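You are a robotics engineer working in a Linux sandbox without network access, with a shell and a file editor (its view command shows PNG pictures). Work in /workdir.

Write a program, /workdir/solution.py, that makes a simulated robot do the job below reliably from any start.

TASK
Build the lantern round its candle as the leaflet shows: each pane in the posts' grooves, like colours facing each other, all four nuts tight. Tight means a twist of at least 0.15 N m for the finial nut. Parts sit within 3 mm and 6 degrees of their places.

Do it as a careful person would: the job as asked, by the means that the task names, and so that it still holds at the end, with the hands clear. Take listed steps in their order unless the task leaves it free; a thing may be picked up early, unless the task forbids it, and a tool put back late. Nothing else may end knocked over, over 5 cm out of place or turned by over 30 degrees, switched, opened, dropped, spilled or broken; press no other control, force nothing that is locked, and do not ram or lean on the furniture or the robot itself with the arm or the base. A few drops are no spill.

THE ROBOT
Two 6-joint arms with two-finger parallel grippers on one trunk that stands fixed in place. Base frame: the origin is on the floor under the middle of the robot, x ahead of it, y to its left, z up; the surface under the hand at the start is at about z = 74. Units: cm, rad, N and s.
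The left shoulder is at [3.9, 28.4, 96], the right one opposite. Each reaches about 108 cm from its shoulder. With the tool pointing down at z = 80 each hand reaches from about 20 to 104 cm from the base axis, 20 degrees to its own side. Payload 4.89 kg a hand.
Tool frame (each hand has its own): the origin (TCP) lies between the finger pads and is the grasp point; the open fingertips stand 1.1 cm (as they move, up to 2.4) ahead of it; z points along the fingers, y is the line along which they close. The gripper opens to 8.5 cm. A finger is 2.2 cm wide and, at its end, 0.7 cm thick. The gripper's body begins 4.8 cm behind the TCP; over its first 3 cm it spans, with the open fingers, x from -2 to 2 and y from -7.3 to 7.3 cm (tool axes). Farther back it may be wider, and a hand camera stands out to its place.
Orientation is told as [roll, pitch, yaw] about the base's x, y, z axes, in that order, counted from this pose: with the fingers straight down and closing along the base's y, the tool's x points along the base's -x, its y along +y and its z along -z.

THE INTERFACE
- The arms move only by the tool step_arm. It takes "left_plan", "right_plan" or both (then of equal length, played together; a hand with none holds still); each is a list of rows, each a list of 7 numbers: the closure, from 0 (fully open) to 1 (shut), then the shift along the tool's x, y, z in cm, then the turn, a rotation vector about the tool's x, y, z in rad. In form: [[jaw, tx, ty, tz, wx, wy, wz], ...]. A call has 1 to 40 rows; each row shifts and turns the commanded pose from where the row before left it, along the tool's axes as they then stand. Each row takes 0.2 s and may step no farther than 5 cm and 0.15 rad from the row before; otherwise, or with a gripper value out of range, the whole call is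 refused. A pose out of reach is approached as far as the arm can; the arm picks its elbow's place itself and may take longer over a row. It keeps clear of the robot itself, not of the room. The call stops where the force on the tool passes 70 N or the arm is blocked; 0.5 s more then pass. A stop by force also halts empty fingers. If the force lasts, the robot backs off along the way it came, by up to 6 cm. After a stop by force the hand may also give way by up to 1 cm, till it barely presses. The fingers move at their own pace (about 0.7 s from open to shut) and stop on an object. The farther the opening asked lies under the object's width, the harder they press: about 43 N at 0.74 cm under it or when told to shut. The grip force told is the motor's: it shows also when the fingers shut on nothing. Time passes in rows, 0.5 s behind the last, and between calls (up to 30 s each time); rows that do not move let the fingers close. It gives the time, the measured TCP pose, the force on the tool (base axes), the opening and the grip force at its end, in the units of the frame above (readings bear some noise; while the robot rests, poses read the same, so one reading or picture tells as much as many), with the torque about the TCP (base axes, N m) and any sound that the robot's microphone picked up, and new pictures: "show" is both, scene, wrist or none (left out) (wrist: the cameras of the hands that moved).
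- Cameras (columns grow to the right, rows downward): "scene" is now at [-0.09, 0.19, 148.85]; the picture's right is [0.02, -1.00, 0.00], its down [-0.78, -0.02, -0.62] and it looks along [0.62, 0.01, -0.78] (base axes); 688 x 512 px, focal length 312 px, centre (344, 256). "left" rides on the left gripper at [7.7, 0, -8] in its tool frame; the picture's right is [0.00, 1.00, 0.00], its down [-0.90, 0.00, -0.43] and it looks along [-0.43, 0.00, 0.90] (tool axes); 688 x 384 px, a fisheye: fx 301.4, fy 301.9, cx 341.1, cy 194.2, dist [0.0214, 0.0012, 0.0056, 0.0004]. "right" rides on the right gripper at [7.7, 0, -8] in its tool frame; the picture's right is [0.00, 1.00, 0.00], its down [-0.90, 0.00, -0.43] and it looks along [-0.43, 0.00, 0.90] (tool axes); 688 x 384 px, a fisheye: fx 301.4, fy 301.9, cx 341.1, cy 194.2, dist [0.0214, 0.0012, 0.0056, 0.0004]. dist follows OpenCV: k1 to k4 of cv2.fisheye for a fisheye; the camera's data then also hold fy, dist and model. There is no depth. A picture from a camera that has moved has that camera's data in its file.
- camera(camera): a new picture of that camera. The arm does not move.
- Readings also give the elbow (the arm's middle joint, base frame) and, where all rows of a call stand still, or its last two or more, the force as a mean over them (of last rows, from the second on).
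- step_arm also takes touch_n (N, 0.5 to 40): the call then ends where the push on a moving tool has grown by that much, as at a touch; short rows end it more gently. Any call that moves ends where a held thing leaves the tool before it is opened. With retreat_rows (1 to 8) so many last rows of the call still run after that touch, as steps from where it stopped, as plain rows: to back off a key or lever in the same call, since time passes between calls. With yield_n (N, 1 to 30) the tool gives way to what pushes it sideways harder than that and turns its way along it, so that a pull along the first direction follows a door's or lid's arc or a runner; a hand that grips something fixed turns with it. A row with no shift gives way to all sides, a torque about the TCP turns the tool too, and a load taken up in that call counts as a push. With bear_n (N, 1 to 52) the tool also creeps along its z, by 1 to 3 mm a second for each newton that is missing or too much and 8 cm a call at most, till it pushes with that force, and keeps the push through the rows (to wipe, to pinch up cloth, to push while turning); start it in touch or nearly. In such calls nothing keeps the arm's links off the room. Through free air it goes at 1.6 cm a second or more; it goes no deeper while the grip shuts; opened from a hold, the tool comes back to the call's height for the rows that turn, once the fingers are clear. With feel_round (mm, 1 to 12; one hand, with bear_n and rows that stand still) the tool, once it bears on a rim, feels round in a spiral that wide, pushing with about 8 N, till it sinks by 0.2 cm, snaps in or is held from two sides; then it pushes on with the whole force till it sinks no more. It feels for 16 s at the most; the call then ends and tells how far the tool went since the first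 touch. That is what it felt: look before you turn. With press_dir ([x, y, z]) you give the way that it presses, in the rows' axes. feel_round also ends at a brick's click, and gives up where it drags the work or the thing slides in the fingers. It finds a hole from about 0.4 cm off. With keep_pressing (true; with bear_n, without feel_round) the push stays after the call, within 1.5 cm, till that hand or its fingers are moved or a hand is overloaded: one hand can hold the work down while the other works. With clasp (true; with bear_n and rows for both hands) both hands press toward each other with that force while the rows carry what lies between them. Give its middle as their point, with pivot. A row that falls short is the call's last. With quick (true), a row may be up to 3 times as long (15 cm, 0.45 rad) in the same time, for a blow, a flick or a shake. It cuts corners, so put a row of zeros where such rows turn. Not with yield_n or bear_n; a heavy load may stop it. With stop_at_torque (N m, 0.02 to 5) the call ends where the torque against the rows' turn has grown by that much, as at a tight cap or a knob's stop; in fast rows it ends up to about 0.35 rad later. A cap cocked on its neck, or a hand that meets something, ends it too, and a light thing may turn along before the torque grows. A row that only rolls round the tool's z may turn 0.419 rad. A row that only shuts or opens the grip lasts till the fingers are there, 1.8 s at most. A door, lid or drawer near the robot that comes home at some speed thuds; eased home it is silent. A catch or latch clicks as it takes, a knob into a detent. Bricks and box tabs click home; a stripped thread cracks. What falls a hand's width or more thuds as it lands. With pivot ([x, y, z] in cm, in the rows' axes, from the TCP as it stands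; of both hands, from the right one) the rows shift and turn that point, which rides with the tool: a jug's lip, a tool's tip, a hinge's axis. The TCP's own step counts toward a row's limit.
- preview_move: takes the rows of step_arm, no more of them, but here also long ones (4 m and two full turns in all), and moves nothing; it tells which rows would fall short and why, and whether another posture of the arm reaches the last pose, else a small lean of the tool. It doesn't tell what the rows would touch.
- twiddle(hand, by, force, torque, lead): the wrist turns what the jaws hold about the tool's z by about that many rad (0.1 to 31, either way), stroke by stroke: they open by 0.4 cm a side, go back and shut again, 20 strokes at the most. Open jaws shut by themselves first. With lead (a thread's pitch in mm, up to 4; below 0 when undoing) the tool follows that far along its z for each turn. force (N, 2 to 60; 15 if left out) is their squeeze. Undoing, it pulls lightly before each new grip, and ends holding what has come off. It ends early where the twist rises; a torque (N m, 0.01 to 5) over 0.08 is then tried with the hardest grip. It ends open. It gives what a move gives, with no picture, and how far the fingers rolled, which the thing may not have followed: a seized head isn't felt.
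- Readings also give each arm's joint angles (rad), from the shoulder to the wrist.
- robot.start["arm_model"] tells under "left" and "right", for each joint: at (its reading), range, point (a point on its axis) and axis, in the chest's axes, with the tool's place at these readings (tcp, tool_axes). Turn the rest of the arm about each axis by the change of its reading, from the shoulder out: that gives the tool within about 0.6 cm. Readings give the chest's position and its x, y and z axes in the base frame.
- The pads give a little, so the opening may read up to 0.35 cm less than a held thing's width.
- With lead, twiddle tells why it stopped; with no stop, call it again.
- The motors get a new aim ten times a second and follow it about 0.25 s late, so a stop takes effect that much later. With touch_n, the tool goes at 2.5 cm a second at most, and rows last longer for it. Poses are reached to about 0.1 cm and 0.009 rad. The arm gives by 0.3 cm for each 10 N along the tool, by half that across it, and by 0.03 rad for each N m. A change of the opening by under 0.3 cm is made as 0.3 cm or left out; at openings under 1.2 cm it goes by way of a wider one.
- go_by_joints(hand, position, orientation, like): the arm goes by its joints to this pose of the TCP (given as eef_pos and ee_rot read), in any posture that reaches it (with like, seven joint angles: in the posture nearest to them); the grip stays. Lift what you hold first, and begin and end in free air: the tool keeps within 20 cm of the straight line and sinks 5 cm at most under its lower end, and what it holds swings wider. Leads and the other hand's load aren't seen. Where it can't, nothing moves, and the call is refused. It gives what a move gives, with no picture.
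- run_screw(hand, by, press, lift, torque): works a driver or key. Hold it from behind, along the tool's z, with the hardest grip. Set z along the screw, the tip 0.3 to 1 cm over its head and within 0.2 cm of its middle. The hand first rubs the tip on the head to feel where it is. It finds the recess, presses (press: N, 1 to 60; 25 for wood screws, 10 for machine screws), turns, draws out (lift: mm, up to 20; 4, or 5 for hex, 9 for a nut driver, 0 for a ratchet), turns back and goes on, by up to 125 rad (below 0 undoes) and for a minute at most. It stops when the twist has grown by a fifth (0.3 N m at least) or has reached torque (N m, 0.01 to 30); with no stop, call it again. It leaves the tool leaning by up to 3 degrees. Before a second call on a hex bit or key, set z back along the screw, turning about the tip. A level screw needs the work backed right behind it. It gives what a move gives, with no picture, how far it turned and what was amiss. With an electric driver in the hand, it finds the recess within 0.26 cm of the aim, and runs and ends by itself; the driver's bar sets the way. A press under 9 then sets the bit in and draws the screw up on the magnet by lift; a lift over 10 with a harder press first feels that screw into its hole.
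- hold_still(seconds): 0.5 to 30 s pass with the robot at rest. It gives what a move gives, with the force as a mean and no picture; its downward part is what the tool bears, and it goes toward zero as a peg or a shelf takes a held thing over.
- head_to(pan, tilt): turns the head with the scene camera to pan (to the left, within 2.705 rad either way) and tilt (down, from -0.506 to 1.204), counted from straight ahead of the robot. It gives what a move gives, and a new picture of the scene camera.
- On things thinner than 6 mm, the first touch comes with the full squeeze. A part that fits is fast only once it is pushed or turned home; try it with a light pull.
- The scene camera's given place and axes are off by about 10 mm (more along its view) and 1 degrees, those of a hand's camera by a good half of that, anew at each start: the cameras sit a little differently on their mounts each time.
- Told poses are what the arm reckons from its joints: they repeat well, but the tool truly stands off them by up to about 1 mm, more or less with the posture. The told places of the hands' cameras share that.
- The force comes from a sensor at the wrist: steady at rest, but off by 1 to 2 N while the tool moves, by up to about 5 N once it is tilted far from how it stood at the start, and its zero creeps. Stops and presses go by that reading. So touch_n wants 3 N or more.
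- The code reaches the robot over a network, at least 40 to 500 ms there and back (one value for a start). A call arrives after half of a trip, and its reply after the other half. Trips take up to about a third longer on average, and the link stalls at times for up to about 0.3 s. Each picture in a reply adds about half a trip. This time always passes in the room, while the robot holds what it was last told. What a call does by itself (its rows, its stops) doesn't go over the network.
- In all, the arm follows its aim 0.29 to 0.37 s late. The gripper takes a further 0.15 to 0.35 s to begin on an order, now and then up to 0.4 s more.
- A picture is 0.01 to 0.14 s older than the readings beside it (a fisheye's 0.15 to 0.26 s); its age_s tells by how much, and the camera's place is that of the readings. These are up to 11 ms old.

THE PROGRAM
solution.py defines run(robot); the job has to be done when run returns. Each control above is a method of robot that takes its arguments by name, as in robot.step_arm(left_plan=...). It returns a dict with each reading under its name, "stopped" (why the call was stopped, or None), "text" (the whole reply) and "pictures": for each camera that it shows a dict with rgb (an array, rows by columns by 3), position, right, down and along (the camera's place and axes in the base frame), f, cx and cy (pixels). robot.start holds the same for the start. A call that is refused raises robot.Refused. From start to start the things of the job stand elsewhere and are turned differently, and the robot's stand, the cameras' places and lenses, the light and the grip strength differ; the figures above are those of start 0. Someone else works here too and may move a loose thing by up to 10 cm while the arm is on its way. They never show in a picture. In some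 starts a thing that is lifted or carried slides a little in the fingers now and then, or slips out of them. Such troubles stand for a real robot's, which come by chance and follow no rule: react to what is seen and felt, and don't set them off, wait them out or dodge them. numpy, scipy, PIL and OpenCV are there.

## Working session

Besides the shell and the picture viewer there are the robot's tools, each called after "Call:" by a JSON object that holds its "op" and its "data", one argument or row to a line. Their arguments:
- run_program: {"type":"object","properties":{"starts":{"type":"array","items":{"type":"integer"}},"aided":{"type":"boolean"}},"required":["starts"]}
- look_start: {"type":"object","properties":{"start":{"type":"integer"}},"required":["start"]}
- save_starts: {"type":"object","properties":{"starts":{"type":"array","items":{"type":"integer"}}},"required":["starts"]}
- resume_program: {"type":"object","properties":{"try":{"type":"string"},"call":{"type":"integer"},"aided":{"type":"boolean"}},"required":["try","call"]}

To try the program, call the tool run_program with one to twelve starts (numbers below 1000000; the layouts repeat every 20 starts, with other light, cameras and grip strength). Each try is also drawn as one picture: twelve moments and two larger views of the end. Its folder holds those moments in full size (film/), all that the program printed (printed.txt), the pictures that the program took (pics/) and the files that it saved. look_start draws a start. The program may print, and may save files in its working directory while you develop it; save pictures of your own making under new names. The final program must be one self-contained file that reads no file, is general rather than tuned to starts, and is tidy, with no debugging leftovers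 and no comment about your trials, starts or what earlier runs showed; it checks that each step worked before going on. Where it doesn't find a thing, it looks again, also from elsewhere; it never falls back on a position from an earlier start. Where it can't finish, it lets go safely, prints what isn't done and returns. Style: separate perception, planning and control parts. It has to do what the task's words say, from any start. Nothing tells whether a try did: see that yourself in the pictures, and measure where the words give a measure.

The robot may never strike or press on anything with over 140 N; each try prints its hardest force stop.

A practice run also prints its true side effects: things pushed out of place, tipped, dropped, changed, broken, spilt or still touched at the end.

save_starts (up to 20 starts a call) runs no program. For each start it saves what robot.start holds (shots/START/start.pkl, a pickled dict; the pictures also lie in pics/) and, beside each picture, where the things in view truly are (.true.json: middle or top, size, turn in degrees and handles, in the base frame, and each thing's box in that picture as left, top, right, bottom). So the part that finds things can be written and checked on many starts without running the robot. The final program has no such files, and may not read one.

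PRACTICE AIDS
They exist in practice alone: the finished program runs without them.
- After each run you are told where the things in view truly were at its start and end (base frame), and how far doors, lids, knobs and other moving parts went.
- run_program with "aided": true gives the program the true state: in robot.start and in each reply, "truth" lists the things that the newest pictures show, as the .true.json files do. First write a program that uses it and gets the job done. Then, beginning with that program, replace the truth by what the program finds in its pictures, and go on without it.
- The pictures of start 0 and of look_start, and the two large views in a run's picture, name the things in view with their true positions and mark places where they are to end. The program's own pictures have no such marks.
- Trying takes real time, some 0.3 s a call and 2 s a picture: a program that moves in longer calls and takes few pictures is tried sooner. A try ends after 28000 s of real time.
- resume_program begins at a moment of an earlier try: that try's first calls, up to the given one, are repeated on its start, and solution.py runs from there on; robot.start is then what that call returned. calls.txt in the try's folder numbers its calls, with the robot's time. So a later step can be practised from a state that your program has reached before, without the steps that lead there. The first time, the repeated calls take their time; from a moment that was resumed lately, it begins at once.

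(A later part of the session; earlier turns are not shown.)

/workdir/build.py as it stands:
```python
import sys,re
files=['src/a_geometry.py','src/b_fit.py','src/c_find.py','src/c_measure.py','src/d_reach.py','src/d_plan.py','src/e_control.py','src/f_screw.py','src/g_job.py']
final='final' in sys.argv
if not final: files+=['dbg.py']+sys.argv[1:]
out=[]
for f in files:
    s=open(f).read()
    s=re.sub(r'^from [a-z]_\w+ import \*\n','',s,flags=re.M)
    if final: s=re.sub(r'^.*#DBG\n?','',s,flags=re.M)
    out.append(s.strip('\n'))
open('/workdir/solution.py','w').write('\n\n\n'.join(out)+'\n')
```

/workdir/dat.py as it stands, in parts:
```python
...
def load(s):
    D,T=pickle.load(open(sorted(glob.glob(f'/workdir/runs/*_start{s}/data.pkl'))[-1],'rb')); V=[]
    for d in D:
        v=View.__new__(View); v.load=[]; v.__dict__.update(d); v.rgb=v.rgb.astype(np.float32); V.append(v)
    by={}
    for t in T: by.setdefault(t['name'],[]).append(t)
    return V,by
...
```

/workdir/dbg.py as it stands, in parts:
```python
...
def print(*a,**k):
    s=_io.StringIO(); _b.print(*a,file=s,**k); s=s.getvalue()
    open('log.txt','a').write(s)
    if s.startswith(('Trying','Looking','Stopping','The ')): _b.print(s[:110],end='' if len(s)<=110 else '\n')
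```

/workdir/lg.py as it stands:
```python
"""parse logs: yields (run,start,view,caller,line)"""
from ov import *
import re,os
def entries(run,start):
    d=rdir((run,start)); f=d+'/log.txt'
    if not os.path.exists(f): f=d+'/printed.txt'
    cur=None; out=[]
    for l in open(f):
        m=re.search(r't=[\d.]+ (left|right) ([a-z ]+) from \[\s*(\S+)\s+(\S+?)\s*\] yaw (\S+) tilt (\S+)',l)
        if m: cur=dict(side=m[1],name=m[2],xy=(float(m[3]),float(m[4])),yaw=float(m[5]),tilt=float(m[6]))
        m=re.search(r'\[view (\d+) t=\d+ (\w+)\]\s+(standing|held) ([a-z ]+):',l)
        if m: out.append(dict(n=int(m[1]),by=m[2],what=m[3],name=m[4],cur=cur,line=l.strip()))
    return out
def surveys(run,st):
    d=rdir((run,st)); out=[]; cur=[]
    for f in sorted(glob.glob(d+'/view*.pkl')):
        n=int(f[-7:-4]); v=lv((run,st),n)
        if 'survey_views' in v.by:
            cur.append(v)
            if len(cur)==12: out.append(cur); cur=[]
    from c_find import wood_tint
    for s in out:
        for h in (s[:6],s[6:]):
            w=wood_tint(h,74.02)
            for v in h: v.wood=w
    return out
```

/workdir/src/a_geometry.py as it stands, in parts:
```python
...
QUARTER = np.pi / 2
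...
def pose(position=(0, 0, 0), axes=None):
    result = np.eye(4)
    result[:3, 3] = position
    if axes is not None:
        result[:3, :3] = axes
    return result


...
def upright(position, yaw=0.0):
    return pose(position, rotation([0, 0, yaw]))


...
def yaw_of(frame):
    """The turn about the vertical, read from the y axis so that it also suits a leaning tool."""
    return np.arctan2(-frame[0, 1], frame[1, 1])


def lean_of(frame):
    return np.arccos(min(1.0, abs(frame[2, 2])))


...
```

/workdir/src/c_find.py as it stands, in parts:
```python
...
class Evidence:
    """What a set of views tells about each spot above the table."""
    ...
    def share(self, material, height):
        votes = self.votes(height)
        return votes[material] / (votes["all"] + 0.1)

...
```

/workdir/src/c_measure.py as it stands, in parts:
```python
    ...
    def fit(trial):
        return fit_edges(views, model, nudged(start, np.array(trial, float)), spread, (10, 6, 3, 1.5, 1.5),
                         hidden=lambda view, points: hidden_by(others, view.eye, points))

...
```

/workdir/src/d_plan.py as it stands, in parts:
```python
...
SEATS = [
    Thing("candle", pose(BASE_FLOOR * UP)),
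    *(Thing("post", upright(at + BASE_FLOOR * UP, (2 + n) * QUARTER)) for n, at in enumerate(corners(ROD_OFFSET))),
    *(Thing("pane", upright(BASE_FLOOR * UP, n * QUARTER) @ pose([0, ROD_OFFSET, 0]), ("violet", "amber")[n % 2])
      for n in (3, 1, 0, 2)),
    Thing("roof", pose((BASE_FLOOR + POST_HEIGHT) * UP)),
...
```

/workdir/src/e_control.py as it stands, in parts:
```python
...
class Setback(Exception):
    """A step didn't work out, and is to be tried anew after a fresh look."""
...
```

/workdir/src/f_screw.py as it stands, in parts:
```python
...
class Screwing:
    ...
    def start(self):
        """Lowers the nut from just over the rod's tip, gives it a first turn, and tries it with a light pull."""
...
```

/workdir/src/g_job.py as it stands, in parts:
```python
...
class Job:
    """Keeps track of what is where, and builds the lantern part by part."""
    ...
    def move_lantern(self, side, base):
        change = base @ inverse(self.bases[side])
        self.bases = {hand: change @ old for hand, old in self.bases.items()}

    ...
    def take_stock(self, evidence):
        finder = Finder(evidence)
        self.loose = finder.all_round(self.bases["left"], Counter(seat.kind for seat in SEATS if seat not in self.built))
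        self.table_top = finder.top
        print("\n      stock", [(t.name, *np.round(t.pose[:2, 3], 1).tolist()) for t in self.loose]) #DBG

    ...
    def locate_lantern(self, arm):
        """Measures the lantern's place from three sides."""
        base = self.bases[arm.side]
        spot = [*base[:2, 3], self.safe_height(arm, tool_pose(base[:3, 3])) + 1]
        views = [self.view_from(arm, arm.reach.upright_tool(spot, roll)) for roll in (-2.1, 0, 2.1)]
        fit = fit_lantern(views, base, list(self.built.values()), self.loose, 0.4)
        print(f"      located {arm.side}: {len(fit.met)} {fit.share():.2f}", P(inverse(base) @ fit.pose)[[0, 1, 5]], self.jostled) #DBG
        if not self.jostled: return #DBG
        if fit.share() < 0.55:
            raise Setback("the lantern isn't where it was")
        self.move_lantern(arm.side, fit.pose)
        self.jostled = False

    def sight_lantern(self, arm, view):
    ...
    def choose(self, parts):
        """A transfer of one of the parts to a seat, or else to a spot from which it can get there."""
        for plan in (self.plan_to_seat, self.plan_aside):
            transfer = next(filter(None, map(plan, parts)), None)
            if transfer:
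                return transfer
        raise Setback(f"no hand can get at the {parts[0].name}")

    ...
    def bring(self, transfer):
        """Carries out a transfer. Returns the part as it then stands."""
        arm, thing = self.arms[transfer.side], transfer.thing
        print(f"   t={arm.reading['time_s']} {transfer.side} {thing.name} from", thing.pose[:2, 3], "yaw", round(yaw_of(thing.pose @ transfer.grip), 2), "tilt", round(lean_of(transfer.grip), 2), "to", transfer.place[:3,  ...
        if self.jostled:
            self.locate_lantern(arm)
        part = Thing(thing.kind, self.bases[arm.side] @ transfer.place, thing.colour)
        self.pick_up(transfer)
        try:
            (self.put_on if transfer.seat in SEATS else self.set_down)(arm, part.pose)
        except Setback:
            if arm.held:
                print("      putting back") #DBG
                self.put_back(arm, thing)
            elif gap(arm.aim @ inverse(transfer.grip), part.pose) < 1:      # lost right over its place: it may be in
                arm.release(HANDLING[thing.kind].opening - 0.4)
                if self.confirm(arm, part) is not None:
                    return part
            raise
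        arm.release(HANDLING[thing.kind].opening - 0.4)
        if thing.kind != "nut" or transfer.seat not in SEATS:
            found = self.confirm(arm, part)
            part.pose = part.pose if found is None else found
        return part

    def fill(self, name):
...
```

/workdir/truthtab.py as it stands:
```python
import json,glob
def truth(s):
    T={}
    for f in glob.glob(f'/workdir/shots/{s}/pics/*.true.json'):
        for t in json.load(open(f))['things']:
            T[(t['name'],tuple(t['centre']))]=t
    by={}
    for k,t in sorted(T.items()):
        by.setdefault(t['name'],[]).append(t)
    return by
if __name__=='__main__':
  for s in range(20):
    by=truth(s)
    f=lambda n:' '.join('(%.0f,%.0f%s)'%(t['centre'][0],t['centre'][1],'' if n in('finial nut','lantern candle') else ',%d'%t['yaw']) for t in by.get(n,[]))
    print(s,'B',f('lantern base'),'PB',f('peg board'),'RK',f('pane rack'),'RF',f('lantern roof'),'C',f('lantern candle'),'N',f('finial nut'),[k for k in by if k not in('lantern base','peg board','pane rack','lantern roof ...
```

```bash
cd /workdir && python3 - <<'E'
def sub(f,a,b):
    s=open(f).read(); assert s.count(a)==1,(f,a,s.count(a)); open(f,'w').write(s.replace(a,b))
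f='src/g_job.py'
sub(f,'''        if fit.share() < 0.55:
            raise Setback("the lantern isn't where it was")
        self.move_lantern(arm.side, fit.pose)
        self.jostled = False
''','''        if fit.share() >= 0.55:
            self.move_lantern(arm.side, fit.pose)
            self.jostled = False
''')
sub(f,'''        if thing.kind != "nut" or transfer.seat not in SEATS:
            found''','''        if thing.kind != "nut" or transfer.seat not in SEATS:
            if self.jostled:
                self.locate_lantern(arm)
                part.pose = self.bases[arm.side] @ transfer.place
            found''')
E
for s in 1 2 3 4 5 6 7 8; do grep -m1 "calibration left" runs/019_start$s/log.txt | cut -c1-90 | sed -E 's/ +/ /g' | tr '\n' ' '; grep -m1 -o "'leaflet', [^)]*" runs/019_start$s/log.txt; done; python3 truthtab.py | cut -c1-150
```

```text
 calibration left 0.9437689969604863 [76.003 -2.505 74.023 0. 0. -0. ] [-0. 'leaflet', 95.2, -2.5
 calibration left 0.9567131327953045 [71.056 12.465 74.031 0. 0. -0.001] [ 0. 'leaflet', 90.2, 12.5
 calibration left 0.9567198177676538 [76.031 -2.467 74.054 0. 0. 0.001] [ 0. 'leaflet', 94.5, 8.5
 calibration left 0.9635658914728682 [65.973 2.505 74.048 0. 0. -0. ] [-0. 'leaflet', 84.8, -2.0
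 calibration left 0.9429657794676806 [76.059 -2.481 74.067 0. 0. 0.001] [ 0. 'leaflet', 95.8, -4.5
 calibration left 0.975724353954581 [66.103 2.563 74.138 0. 0. 0.001] [ 0.6 'leaflet', 84.8, -2.5
 calibration left 0.9596602972399151 [75.941 12.418 74.095 0. 0. -0.002] [-0. 'leaflet', 95.0, 0.8
 calibration left 0.9635787806809184 [66.001 7.477 74.053 0. 0. 0. ] [ 0. 'leaflet', 85.5, 6.0
0 B  PB (72,24,-53) RK (64,-25,-91) RF (46,6,128) C (44,-25) N (44,-11) (54,-15) (66,11) (72,-18) [] {(9.0, 0.3, 10.8), (2.0, 2.0, 11.0), (4.4, 4.4, 5
1 B (76,-2,-90) PB  RK (75,-23,-86) RF (68,21,129) C (57,-5) N (48,-27) (71,-35) (85,-38) (86,-16) [] {(9.0, 0.3, 10.8), (2.0, 2.0, 11.0), (4.4, 4.4, 
2 B (71,12,-90) PB  RK (77,-9,-74) RF (49,31,-133) C (53,16) N (61,18) (82,15) (83,4) (87,-8) [] {(9.0, 0.3, 10.8), (2.0, 2.0, 11.0), (4.4, 4.4, 5.8)}
3 B  PB (77,21,-61) RK (84,-21,-86) RF (54,12,97) C (56,-2) N (57,-24) (63,-11) (66,-24) (71,-16) [] {(9.0, 0.3, 10.8), (2.0, 2.0, 11.0), (4.4, 4.4, 5
4 B (66,2,-90) PB (70,17,-94) RK  RF (49,21,-4) C (56,-33) N (48,-13) (54,-13) (67,-12) (69,-32) [] {(9.0, 0.3, 10.8), (2.0, 2.0, 11.0), (4.4, 4.4, 5.
5 B  PB (86,23,-77) RK  RF (57,20,68) C (60,-8) N (52,-5) (67,-35) (72,14) (89,-5) [] {(9.0, 0.3, 10.8), (2.0, 2.0, 11.0), (4.4, 4.4, 5.8)}
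6 B  PB (67,23,-86) RK (74,-21,-64) RF (45,6,-57) C (59,-24) N (42,-24) (58,-13) (61,-30) (78,-2) [] {(9.0, 0.3, 10.8), (2.0, 2.0, 11.0), (4.4, 4.4, 5
7 B (76,12,-90) PB  RK (80,-6,-95) RF (60,35,-37) C (83,-27) N (60,-24) (62,-15) (66,-1) (71,-14) [] {(9.0, 0.3, 10.8), (2.0, 2.0, 11.0), (4.4, 4.4, 5
8 B  PB (72,33,-81) RK (74,-12,-125) RF (45,33,-167) C (52,20) N (45,10) (48,-18) (48,-3) (57,-9) [] {(9.0, 0.3, 10.8), (2.0, 2.0, 11.0), (4.4, 4.4, 5
9 B  PB (70,18,-81) RK (73,-15,-96) RF (55,20,92) C (45,-15) N (61,-9) (62,-18) (74,-32) (85,2) [] {(9.0, 0.3, 10.8), (2.0, 2.0, 11.0), (4.4, 4.4, 5.8
10 B  PB (74,13,-82) RK (68,-22,-114) RF (58,17,-95) C (56,-22) N (52,-0) (65,-34) (70,-38) (80,-19) [] {(9.0, 0.3, 10.8), (2.0, 2.0, 11.0), (4.4, 4.4
11 B  PB (73,18,-105) RK (75,-22,-84) RF (46,15,110) C (61,-32) N (52,-3) (62,-17) (79,-6) (86,-32) [] {(9.0, 0.3, 10.8), (2.0, 2.0, 11.0), (4.4, 4.4,
12 B  PB (69,17,-81) RK (75,-28,-95) RF (40,14,131) C (59,-16) N (53,-6) (55,-24) (76,-39) (76,-5) [] {(9.0, 0.3, 10.8), (2.0, 2.0, 11.0), (4.4, 4.4, 
13 B  PB  RK (78,-29,-116) RF (63,18,-70) C (93,-30) N (61,-23) (66,-2) (93,-14) (102,-41) [] {(9.0, 0.3, 10.8), (2.0, 2.0, 11.0), (4.4, 4.4, 5.8)}
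14 B (66,-2,-90) PB  RK (66,-30,-105) RF (53,23,-157) C (48,-40) N (48,-5) (52,-13) (60,11) (72,-14) [] {(9.0, 0.3, 10.8), (2.0, 2.0, 11.0), (4.4, 4.4
15 B (71,8,-90) PB  RK (67,-16,-88) RF (57,29,109) C (84,5) N (44,-7) (79,-26) (85,-5) (95,-23) [] {(9.0, 0.3, 10.8), (2.0, 2.0, 11.0), (4.4, 4.4, 5.8
16 B  PB (80,24,-56) RK (67,-17,-54) RF (58,22,-154) C (48,7) N (53,-25) (54,-2) (56,10) (59,-2) [] {(9.0, 0.3, 10.8), (2.0, 2.0, 11.0), (4.4, 4.4, 5.
17 B (71,8,-90) PB (77,30,-58) RK  RF (49,17,-110) C (71,-11) N (44,-21) (51,-17) (60,-12) (85,10) [] {(9.0, 0.3, 10.8), (2.0, 2.0, 11.0), (4.4, 4.4, 
18 B (76,8,-90) PB  RK (77,-10,-92) RF (62,35,-100) C (88,11) N (57,-20) (58,3) (64,-3) (74,-30) [] {(9.0, 0.3, 10.8), (2.0, 2.0, 11.0), (4.4, 4.4, 5.
19 B (71,8,-90) PB  RK (74,-12,-90) RF (59,35,80) C (85,-6) N (50,1) (57,-18) (58,12) (58,18) [] {(9.0, 0.3, 10.8), (2.0, 2.0, 11.0), (4.4, 4.4, 5.8)}
```

```bash
cd /workdir && python3 build.py && cat > m31.py <<'E'
from lg import *
from g_job import *
import time
class R: start=pickle.load(open('shots/0/start.pkl','rb'))
for (run,st,k,base,built) in ((19,8,2,(66,7.5),[0,1,2,3]),(19,5,2,(76,-2.5),[0,1,2,3]),(19,6,0,(66.05,2.55),[])):
    j=Job(R); j.table=74.03; j.bases={s:upright([*base,74.03]) for s in j.arms}
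    j.built={SEATS[i]:SEATS[i] for i in built}
    t=time.time(); j.take_stock(Evidence(surveys(run,st)[k],j.table)); print('stock',time.time()-t,[(x.kind,round(np.degrees(yaw_of(x.pose)))) for x in j.loose if x.kind=='post'])
    for name in ('post','amber pane','nut'):
        parts=sorted((t for t in j.loose if t.name==name),key=lambda t:-t.pose[0,3])
        for q in range(4 if name=='post' else 1):
            parts[0].pose=parts[0].pose@upright([0,0,0],QUARTER*(name=='post'))
            t=time.time(); tr=j.choose(parts[:1]); print(name,tr.side,tr.seat in SEATS,tr.place[:3,3],round(lean_of(tr.grip),2),round(time.time()-t,1))
E
python3 m31.py 2>&1 | cut -c1-330
```

```text
board 0.83
roof 0.78
rack 0.62
posts [0.0, 0.0, 0.0, 0.0]
post 0.63; pane violet 0.98 0.3; -0.4; pane violet 0.98 0.0; -0.2; pane amber 0.98 0.1; -0.1; pane amber 0.97 0.0; 0.0; nut 0.83; nut 0.82; nut 0.81; nut 0.79; 
      stock [('leaflet', 85.5, 6.0), ('board', 72.2, 32.8), ('roof', 44.8, 32.8), ('rack', 74.5, -12.2), ('post', 68.5, 20.8), ('violet pane', 71.1, -16.8), ('violet pane', 73.2, -13.8), ('amber pane', 75.6, -10.4), ('amber pane', 77.8, -7.2), ('nut', 57.0, -8.8), ('nut', 44.8, 10.0), ('nut', 47.5, -17.8), ('nut', 48.2, -3.2)]
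stock 14.029229164123535 [('post', 45)]
post left True [ 5.2 -5.2  1.2] 0.0 0.3
post left True [ 5.2 -5.2  1.2] 0.0 0.2
post left True [ 5.2 -5.2  1.2] 0.0 0.2
post left True [ 5.2 -5.2  1.2] 0.0 0.3
amber pane right True [ 5.2 -0.   1.2] 0.0 0.2
nut right True [ 5.2  5.2 12.5] 0.0 1.7
board 0.84
roof 0.8
rack 0.66
posts [0.0, 0.0, 0.0, 0.91]
pane violet 0.97 -0.3; -0.3; pane violet 1.0 -0.2; -0.2; pane amber 0.98 -0.1; -0.1; pane amber 0.95 -0.2; 0.0; nut 0.84; nut 0.83; nut 0.8; nut 0.77; 
      stock [('leaflet', 95.8, -4.5), ('board', 85.2, 23.0), ('roof', 57.0, 20.0), ('rack', 80.5, -23.8), ('post', 89.2, 20.5), ('violet pane', 83.4, -29.4), ('violet pane', 81.4, -25.8), ('amber pane', 79.5, -22.2), ('amber pane', 77.6, -18.7), ('nut', 71.8, 14.2), ('nut', 89.0, -4.5), ('nut', 66.5, -34.5), ('nut', 51.8, -5.5)]
stock 14.816556215286255 [('post', 12)]
post left True [ 5.2 -5.2  1.2] 0.2 0.2
post left True [ 5.2 -5.2  1.2] 0.2 0.2
post left False [-24.5    7.75   0.  ] 0.0 0.7
post left True [ 5.2 -5.2  1.2] 0.2 0.2
amber pane right True [ 5.2 -0.   1.2] 0.0 0.1
nut right True [ 5.2  5.2 12.5] 0.0 1.0
board 0.69
rack 0.62
roof 0.58
posts [0.71, 0.7, 0.7, 0.69]
pane violet 0.87 0.0; 0.3; pane violet 0.97 0.0; 0.0; pane amber 0.85 0.1; -0.1; pane amber 0.82 0.0; -0.2; candle 0.64; nut 0.47; nut 0.43; 
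      stock [('leaflet', 85.2, -2.8), ('board', 67.0, 22.8), ('rack', 75.0, -21.2), ('roof', 46.0, 5.2), ('post', 70.1, 26.2), ('post', 63.5, 25.9), ('post', 63.9, 19.3), ('post', 70.5, 19.6), ('violet pane', 77.7, -26.6), ('violet pane', 75.8, -23.1), ('amber pane', 74.1, -19.4), ('amber pane', 72.4, -15.9), ('candle', 59.2, -2
stock 14.72490119934082 [('post', 3), ('post', 3), ('post', 3), ('post', 3)]
post left True [5.2 5.2 1.2] 0.0 0.2
post left True [5.2 5.2 1.2] 0.0 0.2
post left True [5.2 5.2 1.2] 0.0 0.2
post left True [5.2 5.2 1.2] 0.0 0.2
amber pane right True [ 5.2 -0.   1.2] 0.0 0.1
nut right True [ 5.2  5.2 12.5] 0.0 0.7
```

Call:
{"op": "run_program", "data": {
  "starts": [3,4,5,8,9,10,11,13]
}}

```text
start 3: the program ran to its end; ended at 1409 s after 611 calls; force stops 0; side effects: none; picture: runs/020_start3/film.png
truly, at the start (base frame, cm): lantern candle middle [56.4, -2.1, 76.9], turned 109.0 degrees; grooved post middle [72.4, 22.3, 80.9], turned -61.0 degrees; grooved post middle [75.6, 16.5, 80.9], turned -61.0 degrees; grooved post middle [78.1, 25.5, 80.9], turned -61.0 degrees; grooved post middle [81.4, 19.8, 80.9], turned -61.0 degrees; amber pane middle [83.6, -14.8, 80.2], turned 4.0 degrees; violet pane middle [84.4, -26.7, 80.2], turned 4.0 degrees; amber pane middle [83.9, -18.7, 80.2], turned 4.0 degrees; violet pane middle [84.1, -22.7, 80.2], turned 4.0 degrees; lantern roof middle [54.0, 12.1, 76.1], turned 97.0 degrees; finial nut middle [63.3, -11.4, 75.1], turned 150.0 degrees; finial nut middle [71.0, -15.7, 75.1], turned 100.0 degrees; finial nut middle [66.0, -24.1, 75.1], turned 55.0 degrees; finial nut middle [56.9, -23.5, 75.1], turned -170.0 degrees; pane rack middle [84.0, -20.7, 75.7],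 turned -86.0 degrees; peg board middle [76.9, 21.0, 75.5], turned -61.0 degrees
truly, at the end (base frame, cm): grooved post middle [81.3, -7.7, 80.7], turned 90.0 degrees; grooved post middle [70.8, -7.7, 80.7], turned 0.0 degrees; grooved post middle [70.7, 2.7, 80.7], turned -90.0 degrees; amber pane middle [70.8, -2.5, 80.6], turned 91.0 degrees; violet pane middle [76.1, -7.7, 80.6], turned 0.0 degrees; lantern roof middle [75.9, -2.5, 88.3], turned 91.0 degrees; finial nut middle [70.8, 2.7, 87.6], turned 114.0 degrees; finial nut middle [81.2, 2.7, 87.6], turned -165.0 degrees; finial nut middle [70.8, -7.7, 87.6], turned 114.0 degrees; finial nut middle [81.2, -7.7, 87.6], turned -127.0 degrees
Looking again: the roof isn't where it was seen.
The lantern is built, and its four nuts are tight.

start 4: the program ran to its end; ended at 1202 s after 569 calls; force stops 0; side effects: none; picture: runs/020_start4/film.png
truly, at the start (base frame, cm): lantern candle middle [55.6, -33.1, 76.9], turned -29.0 degrees; grooved post middle [67.4, 20.9, 80.9], turned -94.0 degrees; grooved post middle [66.9, 14.3, 80.9], turned -94.0 degrees; grooved post middle [73.9, 20.4, 80.9], turned -94.0 degrees; grooved post middle [73.5, 13.9, 80.9], turned -94.0 degrees; amber pane middle [75.8, -9.6, 80.2], turned 6.0 degrees; violet pane middle [77.0, -21.5, 80.2], turned 6.0 degrees; amber pane middle [76.2, -13.5, 80.2], turned 6.0 degrees; violet pane middle [76.6, -17.5, 80.2], turned 6.0 degrees; lantern roof middle [48.8, 20.9, 76.1], turned -4.0 degrees; finial nut middle [66.6, -12.1, 75.1], turned -30.0 degrees; finial nut middle [54.1, -12.7, 75.1], turned -108.0 degrees; finial nut middle [69.1, -32.4, 75.1], turned -145.0 degrees; finial nut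 middle [47.8, -13.1, 75.1], turned -46.0 degrees; peg board middle [70.4, 17.4, 75.5], turned -94.0 degrees; lantern base middle [66.0, 2.5, 80.7], turned -90.0 degrees
truly, at the end (base frame, cm): grooved post middle [60.8, -2.6, 80.7], turned 0.0 degrees; grooved post middle [71.3, -2.7, 80.7], turned 90.0 degrees; grooved post middle [60.8, 7.8, 80.7], turned -90.0 degrees; amber pane middle [60.8, 2.7, 80.6], turned 90.0 degrees; violet pane middle [66.1, -2.6, 80.6], turned 0.0 degrees; lantern roof middle [65.9, 2.5, 88.3], turned 0.0 degrees; finial nut middle [60.8, -2.7, 87.6], turned 33.0 degrees; finial nut middle [60.8, 7.7, 87.6], turned -111.0 degrees; finial nut middle [71.2, 7.7, 87.6], turned -17.0 degrees; finial nut middle [71.2, -2.7, 87.6], turned -7.0 degrees
The lantern is built, and its four nuts are tight.

start 5: the program ran to its end; ended at 2286 s after 1104 calls; force stops 0; side effects: none; picture: runs/020_start5/film.png
truly, at the start (base frame, cm): lantern candle middle [60.3, -8.4, 76.9], turned 133.0 degrees; grooved post middle [81.6, 25.6, 80.9], turned -77.0 degrees; grooved post middle [83.0, 19.2, 80.9], turned -77.0 degrees; grooved post middle [88.0, 27.1, 80.9], turned -77.0 degrees; grooved post middle [89.5, 20.7, 80.9], turned -77.0 degrees; amber pane middle [77.5, -18.8, 80.2], turned 29.0 degrees; violet pane middle [83.2, -29.3, 80.2], turned 29.0 degrees; amber pane middle [79.4, -22.3, 80.2], turned 29.0 degrees; violet pane middle [81.3, -25.8, 80.2], turned 29.0 degrees; lantern roof middle [57.1, 20.1, 76.1], turned 68.0 degrees; finial nut middle [71.8, 14.3, 75.1], turned 36.0 degrees; finial nut middle [51.6, -5.4, 75.1], turned -148.0 degrees; finial nut middle [89.0, -4.6, 75.1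], turned 45.0 degrees; finial nut middle [66.6, -34.6, 75.1], turned -114.0 degrees; peg board middle [85.5, 23.2, 75.5], turned -77.0 degrees
truly, at the end (base frame, cm): grooved post middle [81.2, -7.8, 80.7], turned 89.0 degrees; grooved post middle [70.8, -7.7, 80.7], turned 0.0 degrees; grooved post middle [70.9, 2.7, 80.7], turned -90.0 degrees; amber pane middle [70.9, -2.5, 80.6], turned 90.0 degrees; violet pane middle [76.1, -7.8, 80.6], turned 0.0 degrees; lantern roof middle [76.0, -2.6, 88.3], turned 89.0 degrees; finial nut middle [70.8, -7.7, 87.6], turned 73.0 degrees; finial nut middle [81.2, -7.8, 87.6], turned -96.0 degrees; finial nut middle [81.3, 2.6, 87.6], turned 1.0 degrees; finial nut middle [70.9, 2.7, 87.6], turned 16.0 degrees
Looking again: the amber pane doesn't go all the way down.
The lantern is built, and its four nuts are tight.

start 8: the program ran to its end; ended at 1412 s after 660 calls; force stops 0; side effects: none; picture: runs/020_start8/film.png
truly, at the start (base frame, cm): lantern candle middle [52.4, 20.4, 76.9], turned 44.0 degrees; grooved post middle [68.7, 35.7, 80.9], turned -81.0 degrees; grooved post middle [69.8, 29.2, 80.9], turned -81.0 degrees; grooved post middle [75.2, 36.8, 80.9], turned -81.0 degrees; grooved post middle [76.3, 30.3, 80.9], turned -81.0 degrees; amber pane middle [77.8, -7.0, 80.2], turned -35.0 degrees; violet pane middle [71.0, -16.9, 80.2], turned -35.0 degrees; amber pane middle [75.5, -10.3, 80.2], turned -35.0 degrees; violet pane middle [73.3, -13.6, 80.2], turned -35.0 degrees; lantern roof middle [44.8, 33.1, 76.1], turned -167.0 degrees; finial nut middle [44.7, 10.2, 75.1], turned 26.0 degrees; finial nut middle [57.1, -8.7, 75.1], turned -92.0 degrees; finial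 nut middle [48.3, -3.2, 75.1], turned -85.0 degrees; finial nut middle [47.5, -17.8, 75.1], turned 165.0 degrees; pane rack middle [74.4, -12.0, 75.7], turned -125.0 degrees; peg board middle [72.5, 33.0, 75.5], turned -81.0 degrees
truly, at the end (base frame, cm): grooved post middle [71.3, 2.3, 80.7], turned 90.0 degrees; grooved post middle [60.8, 2.3, 80.7], turned 0.0 degrees; grooved post middle [60.7, 12.7, 80.7], turned -90.0 degrees; grooved post middle [71.2, 12.7, 80.7], turned -179.0 degrees; amber pane middle [71.2, 7.4, 80.6], turned -90.0 degrees; violet pane middle [66.0, 2.3, 80.6], turned 0.0 degrees; amber pane middle [60.7, 7.5, 80.6], turned -89.0 degrees; lantern roof middle [66.0, 7.5, 88.3], turned -180.0 degrees; finial nut middle [71.2, 2.3, 87.6], turned 117.0 degrees; finial nut middle [71.2, 12.7, 87.6], turned 34.0 degrees; finial nut middle [60.8, 2.3, 87.6], turned -44.0 degrees; finial nut middle [60.8, 12.7, 87.6], turned -175.0 degrees; peg board middle [72.5, 33.0, 75.5], turned -81.0 degrees
Looking again: the candle isn't where it was seen.
Looking again: the nut left the left hand.
The lantern is built, and its four nuts are tight.

start 9: the program ran to its end; ended at 1213 s after 596 calls; force stops 0; side effects: none; picture: runs/020_start9/film.png
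truly, at the start (base frame, cm): lantern candle middle [45.1, -14.7, 76.9], turned 44.0 degrees; grooved post middle [66.2, 20.8, 80.9], turned -81.0 degrees; grooved post middle [67.2, 14.3, 80.9], turned -81.0 degrees; grooved post middle [72.7, 21.9, 80.9], turned -81.0 degrees; grooved post middle [73.7, 15.4, 80.9], turned -81.0 degrees; amber pane middle [73.5, -8.7, 80.2], turned -6.0 degrees; violet pane middle [72.2, -20.6, 80.2], turned -6.0 degrees; amber pane middle [73.0, -12.7, 80.2], turned -6.0 degrees; violet pane middle [72.6, -16.7, 80.2], turned -6.0 degrees; lantern roof middle [54.6, 20.4, 76.1], turned 92.0 degrees; finial nut middle [85.1, 2.2, 75.1], turned -162.0 degrees; finial nut middle [62.2, -17.5, 75.1], turned -54.0 degrees; finial nut middle [60.6, -8.6, 75.1], turned -66.0 degrees; finial nut middle [73.9, -31.9, 75.1], turned -115.0 degrees; pane rack middle [72.8, -14.7, 75.7], turned -96.0 degrees; peg board middle [70.0, 18.1, 75.5], turned -81.0 degrees
truly, at the end (base frame, cm): grooved post middle [76.2, -2.8, 80.7], turned 91.0 degrees; grooved post middle [65.7, -2.8, 80.7], turned -1.0 degrees; grooved post middle [65.8, 7.7, 80.7], turned -90.0 degrees; grooved post middle [76.2, 7.7, 80.7], turned 180.0 degrees; amber pane middle [76.2, 2.4, 80.6], turned -90.0 degrees; violet pane middle [71.0, -2.9, 80.6], turned 0.0 degrees; amber pane middle [65.8, 2.4, 80.6], turned -90.0 degrees; lantern roof middle [71.0, 2.5, 88.3], turned 90.0 degrees; finial nut middle [76.2, 7.7, 87.6], turned 146.0 degrees; finial nut middle [65.8, 7.7, 87.6], turned -75.0 degrees; finial nut middle [76.2, -2.7, 87.6], turned 68.0 degrees; finial nut middle [65.8, -2.7, 87.6], turned 32.0 degrees
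The lantern is built, and its four nuts are tight.

start 10: the program ran to its end; ended at 1333 s after 648 calls; force stops 0; side effects: none; picture: runs/020_start10/film.png
truly, at the start (base frame, cm): lantern candle middle [55.5, -22.5, 76.9], turned 149.0 degrees; grooved post middle [70.0, 16.0, 80.9], turned -82.0 degrees; grooved post middle [70.9, 9.4, 80.9], turned -82.0 degrees; grooved post middle [76.5, 16.9, 80.9], turned -82.0 degrees; grooved post middle [77.5, 10.4, 80.9], turned -82.0 degrees; amber pane middle [70.9, -16.0, 80.2], turned -24.0 degrees; violet pane middle [66.0, -27.0, 80.2], turned -24.0 degrees; amber pane middle [69.3, -19.7, 80.2], turned -24.0 degrees; violet pane middle [67.6, -23.3, 80.2], turned -24.0 degrees; lantern roof middle [57.9, 17.2, 76.1], turned -95.0 degrees; finial nut middle [79.6, -19.2, 75.1], turned 22.0 degrees; finial nut middle [70.4, -38.0, 75.1], turned 163.0 degrees; finial nut middle [52.5, -0.4, 75.1], turned 13.0 degrees; finial nut middle [64.7, -34.2, 75.1], turned 140.0 degrees; pane rack middle [68.4, -21.5, 75.7], turned -114.0 degrees; peg board middle [73.7, 13.2, 75.5], turned -82.0 degrees
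truly, at the end (base frame, cm): grooved post middle [71.2, -7.8, 80.7], turned 90.0 degrees; grooved post middle [60.7, -7.7, 80.7], turned 2.0 degrees; grooved post middle [60.7, 2.8, 80.7], turned -90.0 degrees; violet pane middle [65.8, -7.7, 80.6], turned -1.0 degrees; amber pane middle [60.7, -2.4, 80.6], turned -90.0 degrees; lantern roof middle [65.9, -2.5, 88.3], turned -90.0 degrees; finial nut middle [71.2, 2.7, 87.6], turned 151.0 degrees; finial nut middle [60.8, -7.7, 87.6], turned -147.0 degrees; finial nut middle [71.2, -7.7, 87.6], turned 141.0 degrees; finial nut middle [60.8, 2.7, 87.6], turned -140.0 degrees
Looking again: the nut isn't where it was seen.
The lantern is built, and its four nuts are tight.

start 11: the program ran to its end; ended at 1396 s after 694 calls; force stops 0; side effects: none; picture: runs/020_start11/film.png
truly, at the start (base frame, cm): lantern candle middle [60.8, -32.4, 76.9], turned 112.0 degrees; grooved post middle [70.3, 22.1, 80.9], turned -105.0 degrees; grooved post middle [68.6, 15.7, 80.9], turned -105.0 degrees; grooved post middle [76.7, 20.4, 80.9], turned -105.0 degrees; grooved post middle [75.0, 14.0, 80.9], turned -105.0 degrees; amber pane middle [74.3, -16.2, 80.2], turned 6.0 degrees; violet pane middle [75.7, -28.2, 80.2], turned 6.0 degrees; amber pane middle [74.8, -20.2, 80.2], turned 6.0 degrees; violet pane middle [75.2, -24.2, 80.2], turned 6.0 degrees; lantern roof middle [45.6, 14.6, 76.1], turned 110.0 degrees; finial nut middle [62.4, -17.0, 75.1], turned 174.0 degrees; finial nut middle [85.6, -31.5, 75.1], turned 62.0 degrees; finial nut middle [79.0, -5.9, 75.1], turned 108.0 degrees; finial nut middle [52.1, -3.3, 75.1], turned 173.0 degrees; pane rack middle [75.0, -22.2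, 75.7], turned -84.0 degrees; peg board middle [72.6, 18.1, 75.5], turned -105.0 degrees
truly, at the end (base frame, cm): grooved post middle [60.8, -7.8, 80.7], turned 0.0 degrees; grooved post middle [71.2, -7.8, 80.7], turned 90.0 degrees; grooved post middle [71.2, 2.7, 80.7], turned -180.0 degrees; grooved post middle [60.9, 2.7, 80.7], turned -89.0 degrees; amber pane middle [60.9, -2.4, 80.6], turned 90.0 degrees; violet pane middle [66.1, 2.7, 80.6], turned 0.0 degrees; violet pane middle [66.1, -7.8, 80.6], turned 0.0 degrees; lantern roof middle [66.0, -2.6, 88.3], turned 90.0 degrees; finial nut middle [60.8, 2.7, 87.6], turned -139.0 degrees; finial nut middle [71.2, 2.7, 87.6], turned 164.0 degrees; finial nut middle [60.8, -7.7, 87.6], turned 75.0 degrees; finial nut middle [52.1, -3.3, 75.1], turned 173.0 degrees
Looking again: the nut isn't where it was seen.
Looking again: the nut isn't where it was seen.
Looking again: the nut isn't where it was seen.
Looking again: the nut isn't where it was seen.
Stopping: the nut isn't where it was seen. Not done: nut.

start 13: the program ran to its end; ended at 1575 s after 668 calls; force stops 0; side effects: none; picture: runs/020_start13/film.png
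truly, at the start (base frame, cm): lantern candle middle [93.0, -30.5, 76.9], turned -36.0 degrees; grooved post middle [84.4, 19.1, 80.9], turned -93.0 degrees; grooved post middle [84.0, 12.5, 80.9], turned -93.0 degrees; grooved post middle [91.0, 18.8, 80.9], turned -93.0 degrees; grooved post middle [90.6, 12.2, 80.9], turned -93.0 degrees; amber pane middle [80.9, -24.0, 80.2], turned -26.0 degrees; violet pane middle [75.6, -34.7, 80.2], turned -26.0 degrees; amber pane middle [79.1, -27.6, 80.2], turned -26.0 degrees; violet pane middle [77.4, -31.2, 80.2], turned -26.0 degrees; lantern roof middle [63.4, 18.4, 76.1], turned -70.0 degrees; finial nut middle [66.5, -2.5, 75.1], turned -25.0 degrees; finial nut middle [101.5, -41.0, 75.1], turned -133.0 degrees; finial nut middle [61.2, -23.1, 75.1], turned 98.0 degrees; finial nut middle [93.0, -13.8, 75.1], turned -3.0 degrees; pane rack middle [78.2, -29.4, 75.7], turned -116.0 degrees
truly, at the end (base frame, cm): lantern candle middle [80.9, -7.5, 78.1], turned -66.0 degrees; grooved post middle [75.7, -12.7, 80.7], turned -1.0 degrees; grooved post middle [86.2, -12.8, 80.7], turned 89.0 degrees; grooved post middle [75.8, -2.2, 80.7], turned -90.0 degrees; grooved post middle [86.1, -2.4, 80.7], turned 173.0 degrees; amber pane middle [75.8, -7.4, 80.6], turned -90.0 degrees; violet pane middle [81.0, -12.8, 80.6], turned 0.0 degrees; amber pane middle [86.1, -7.6, 80.6], turned -89.0 degrees; lantern roof middle [81.0, -7.5, 88.3], turned -90.0 degrees; finial nut middle [86.2, -2.3, 87.6], turned 111.0 degrees; finial nut middle [86.2, -12.7, 87.6], turned -14.0 degrees; finial nut middle [75.8, -12.7, 87.6], turned 152.0 degrees; finial nut middle [75.8, -2.3, 87.6], turned -167.0 degrees
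The lantern is built, and its four nuts are tight.
```

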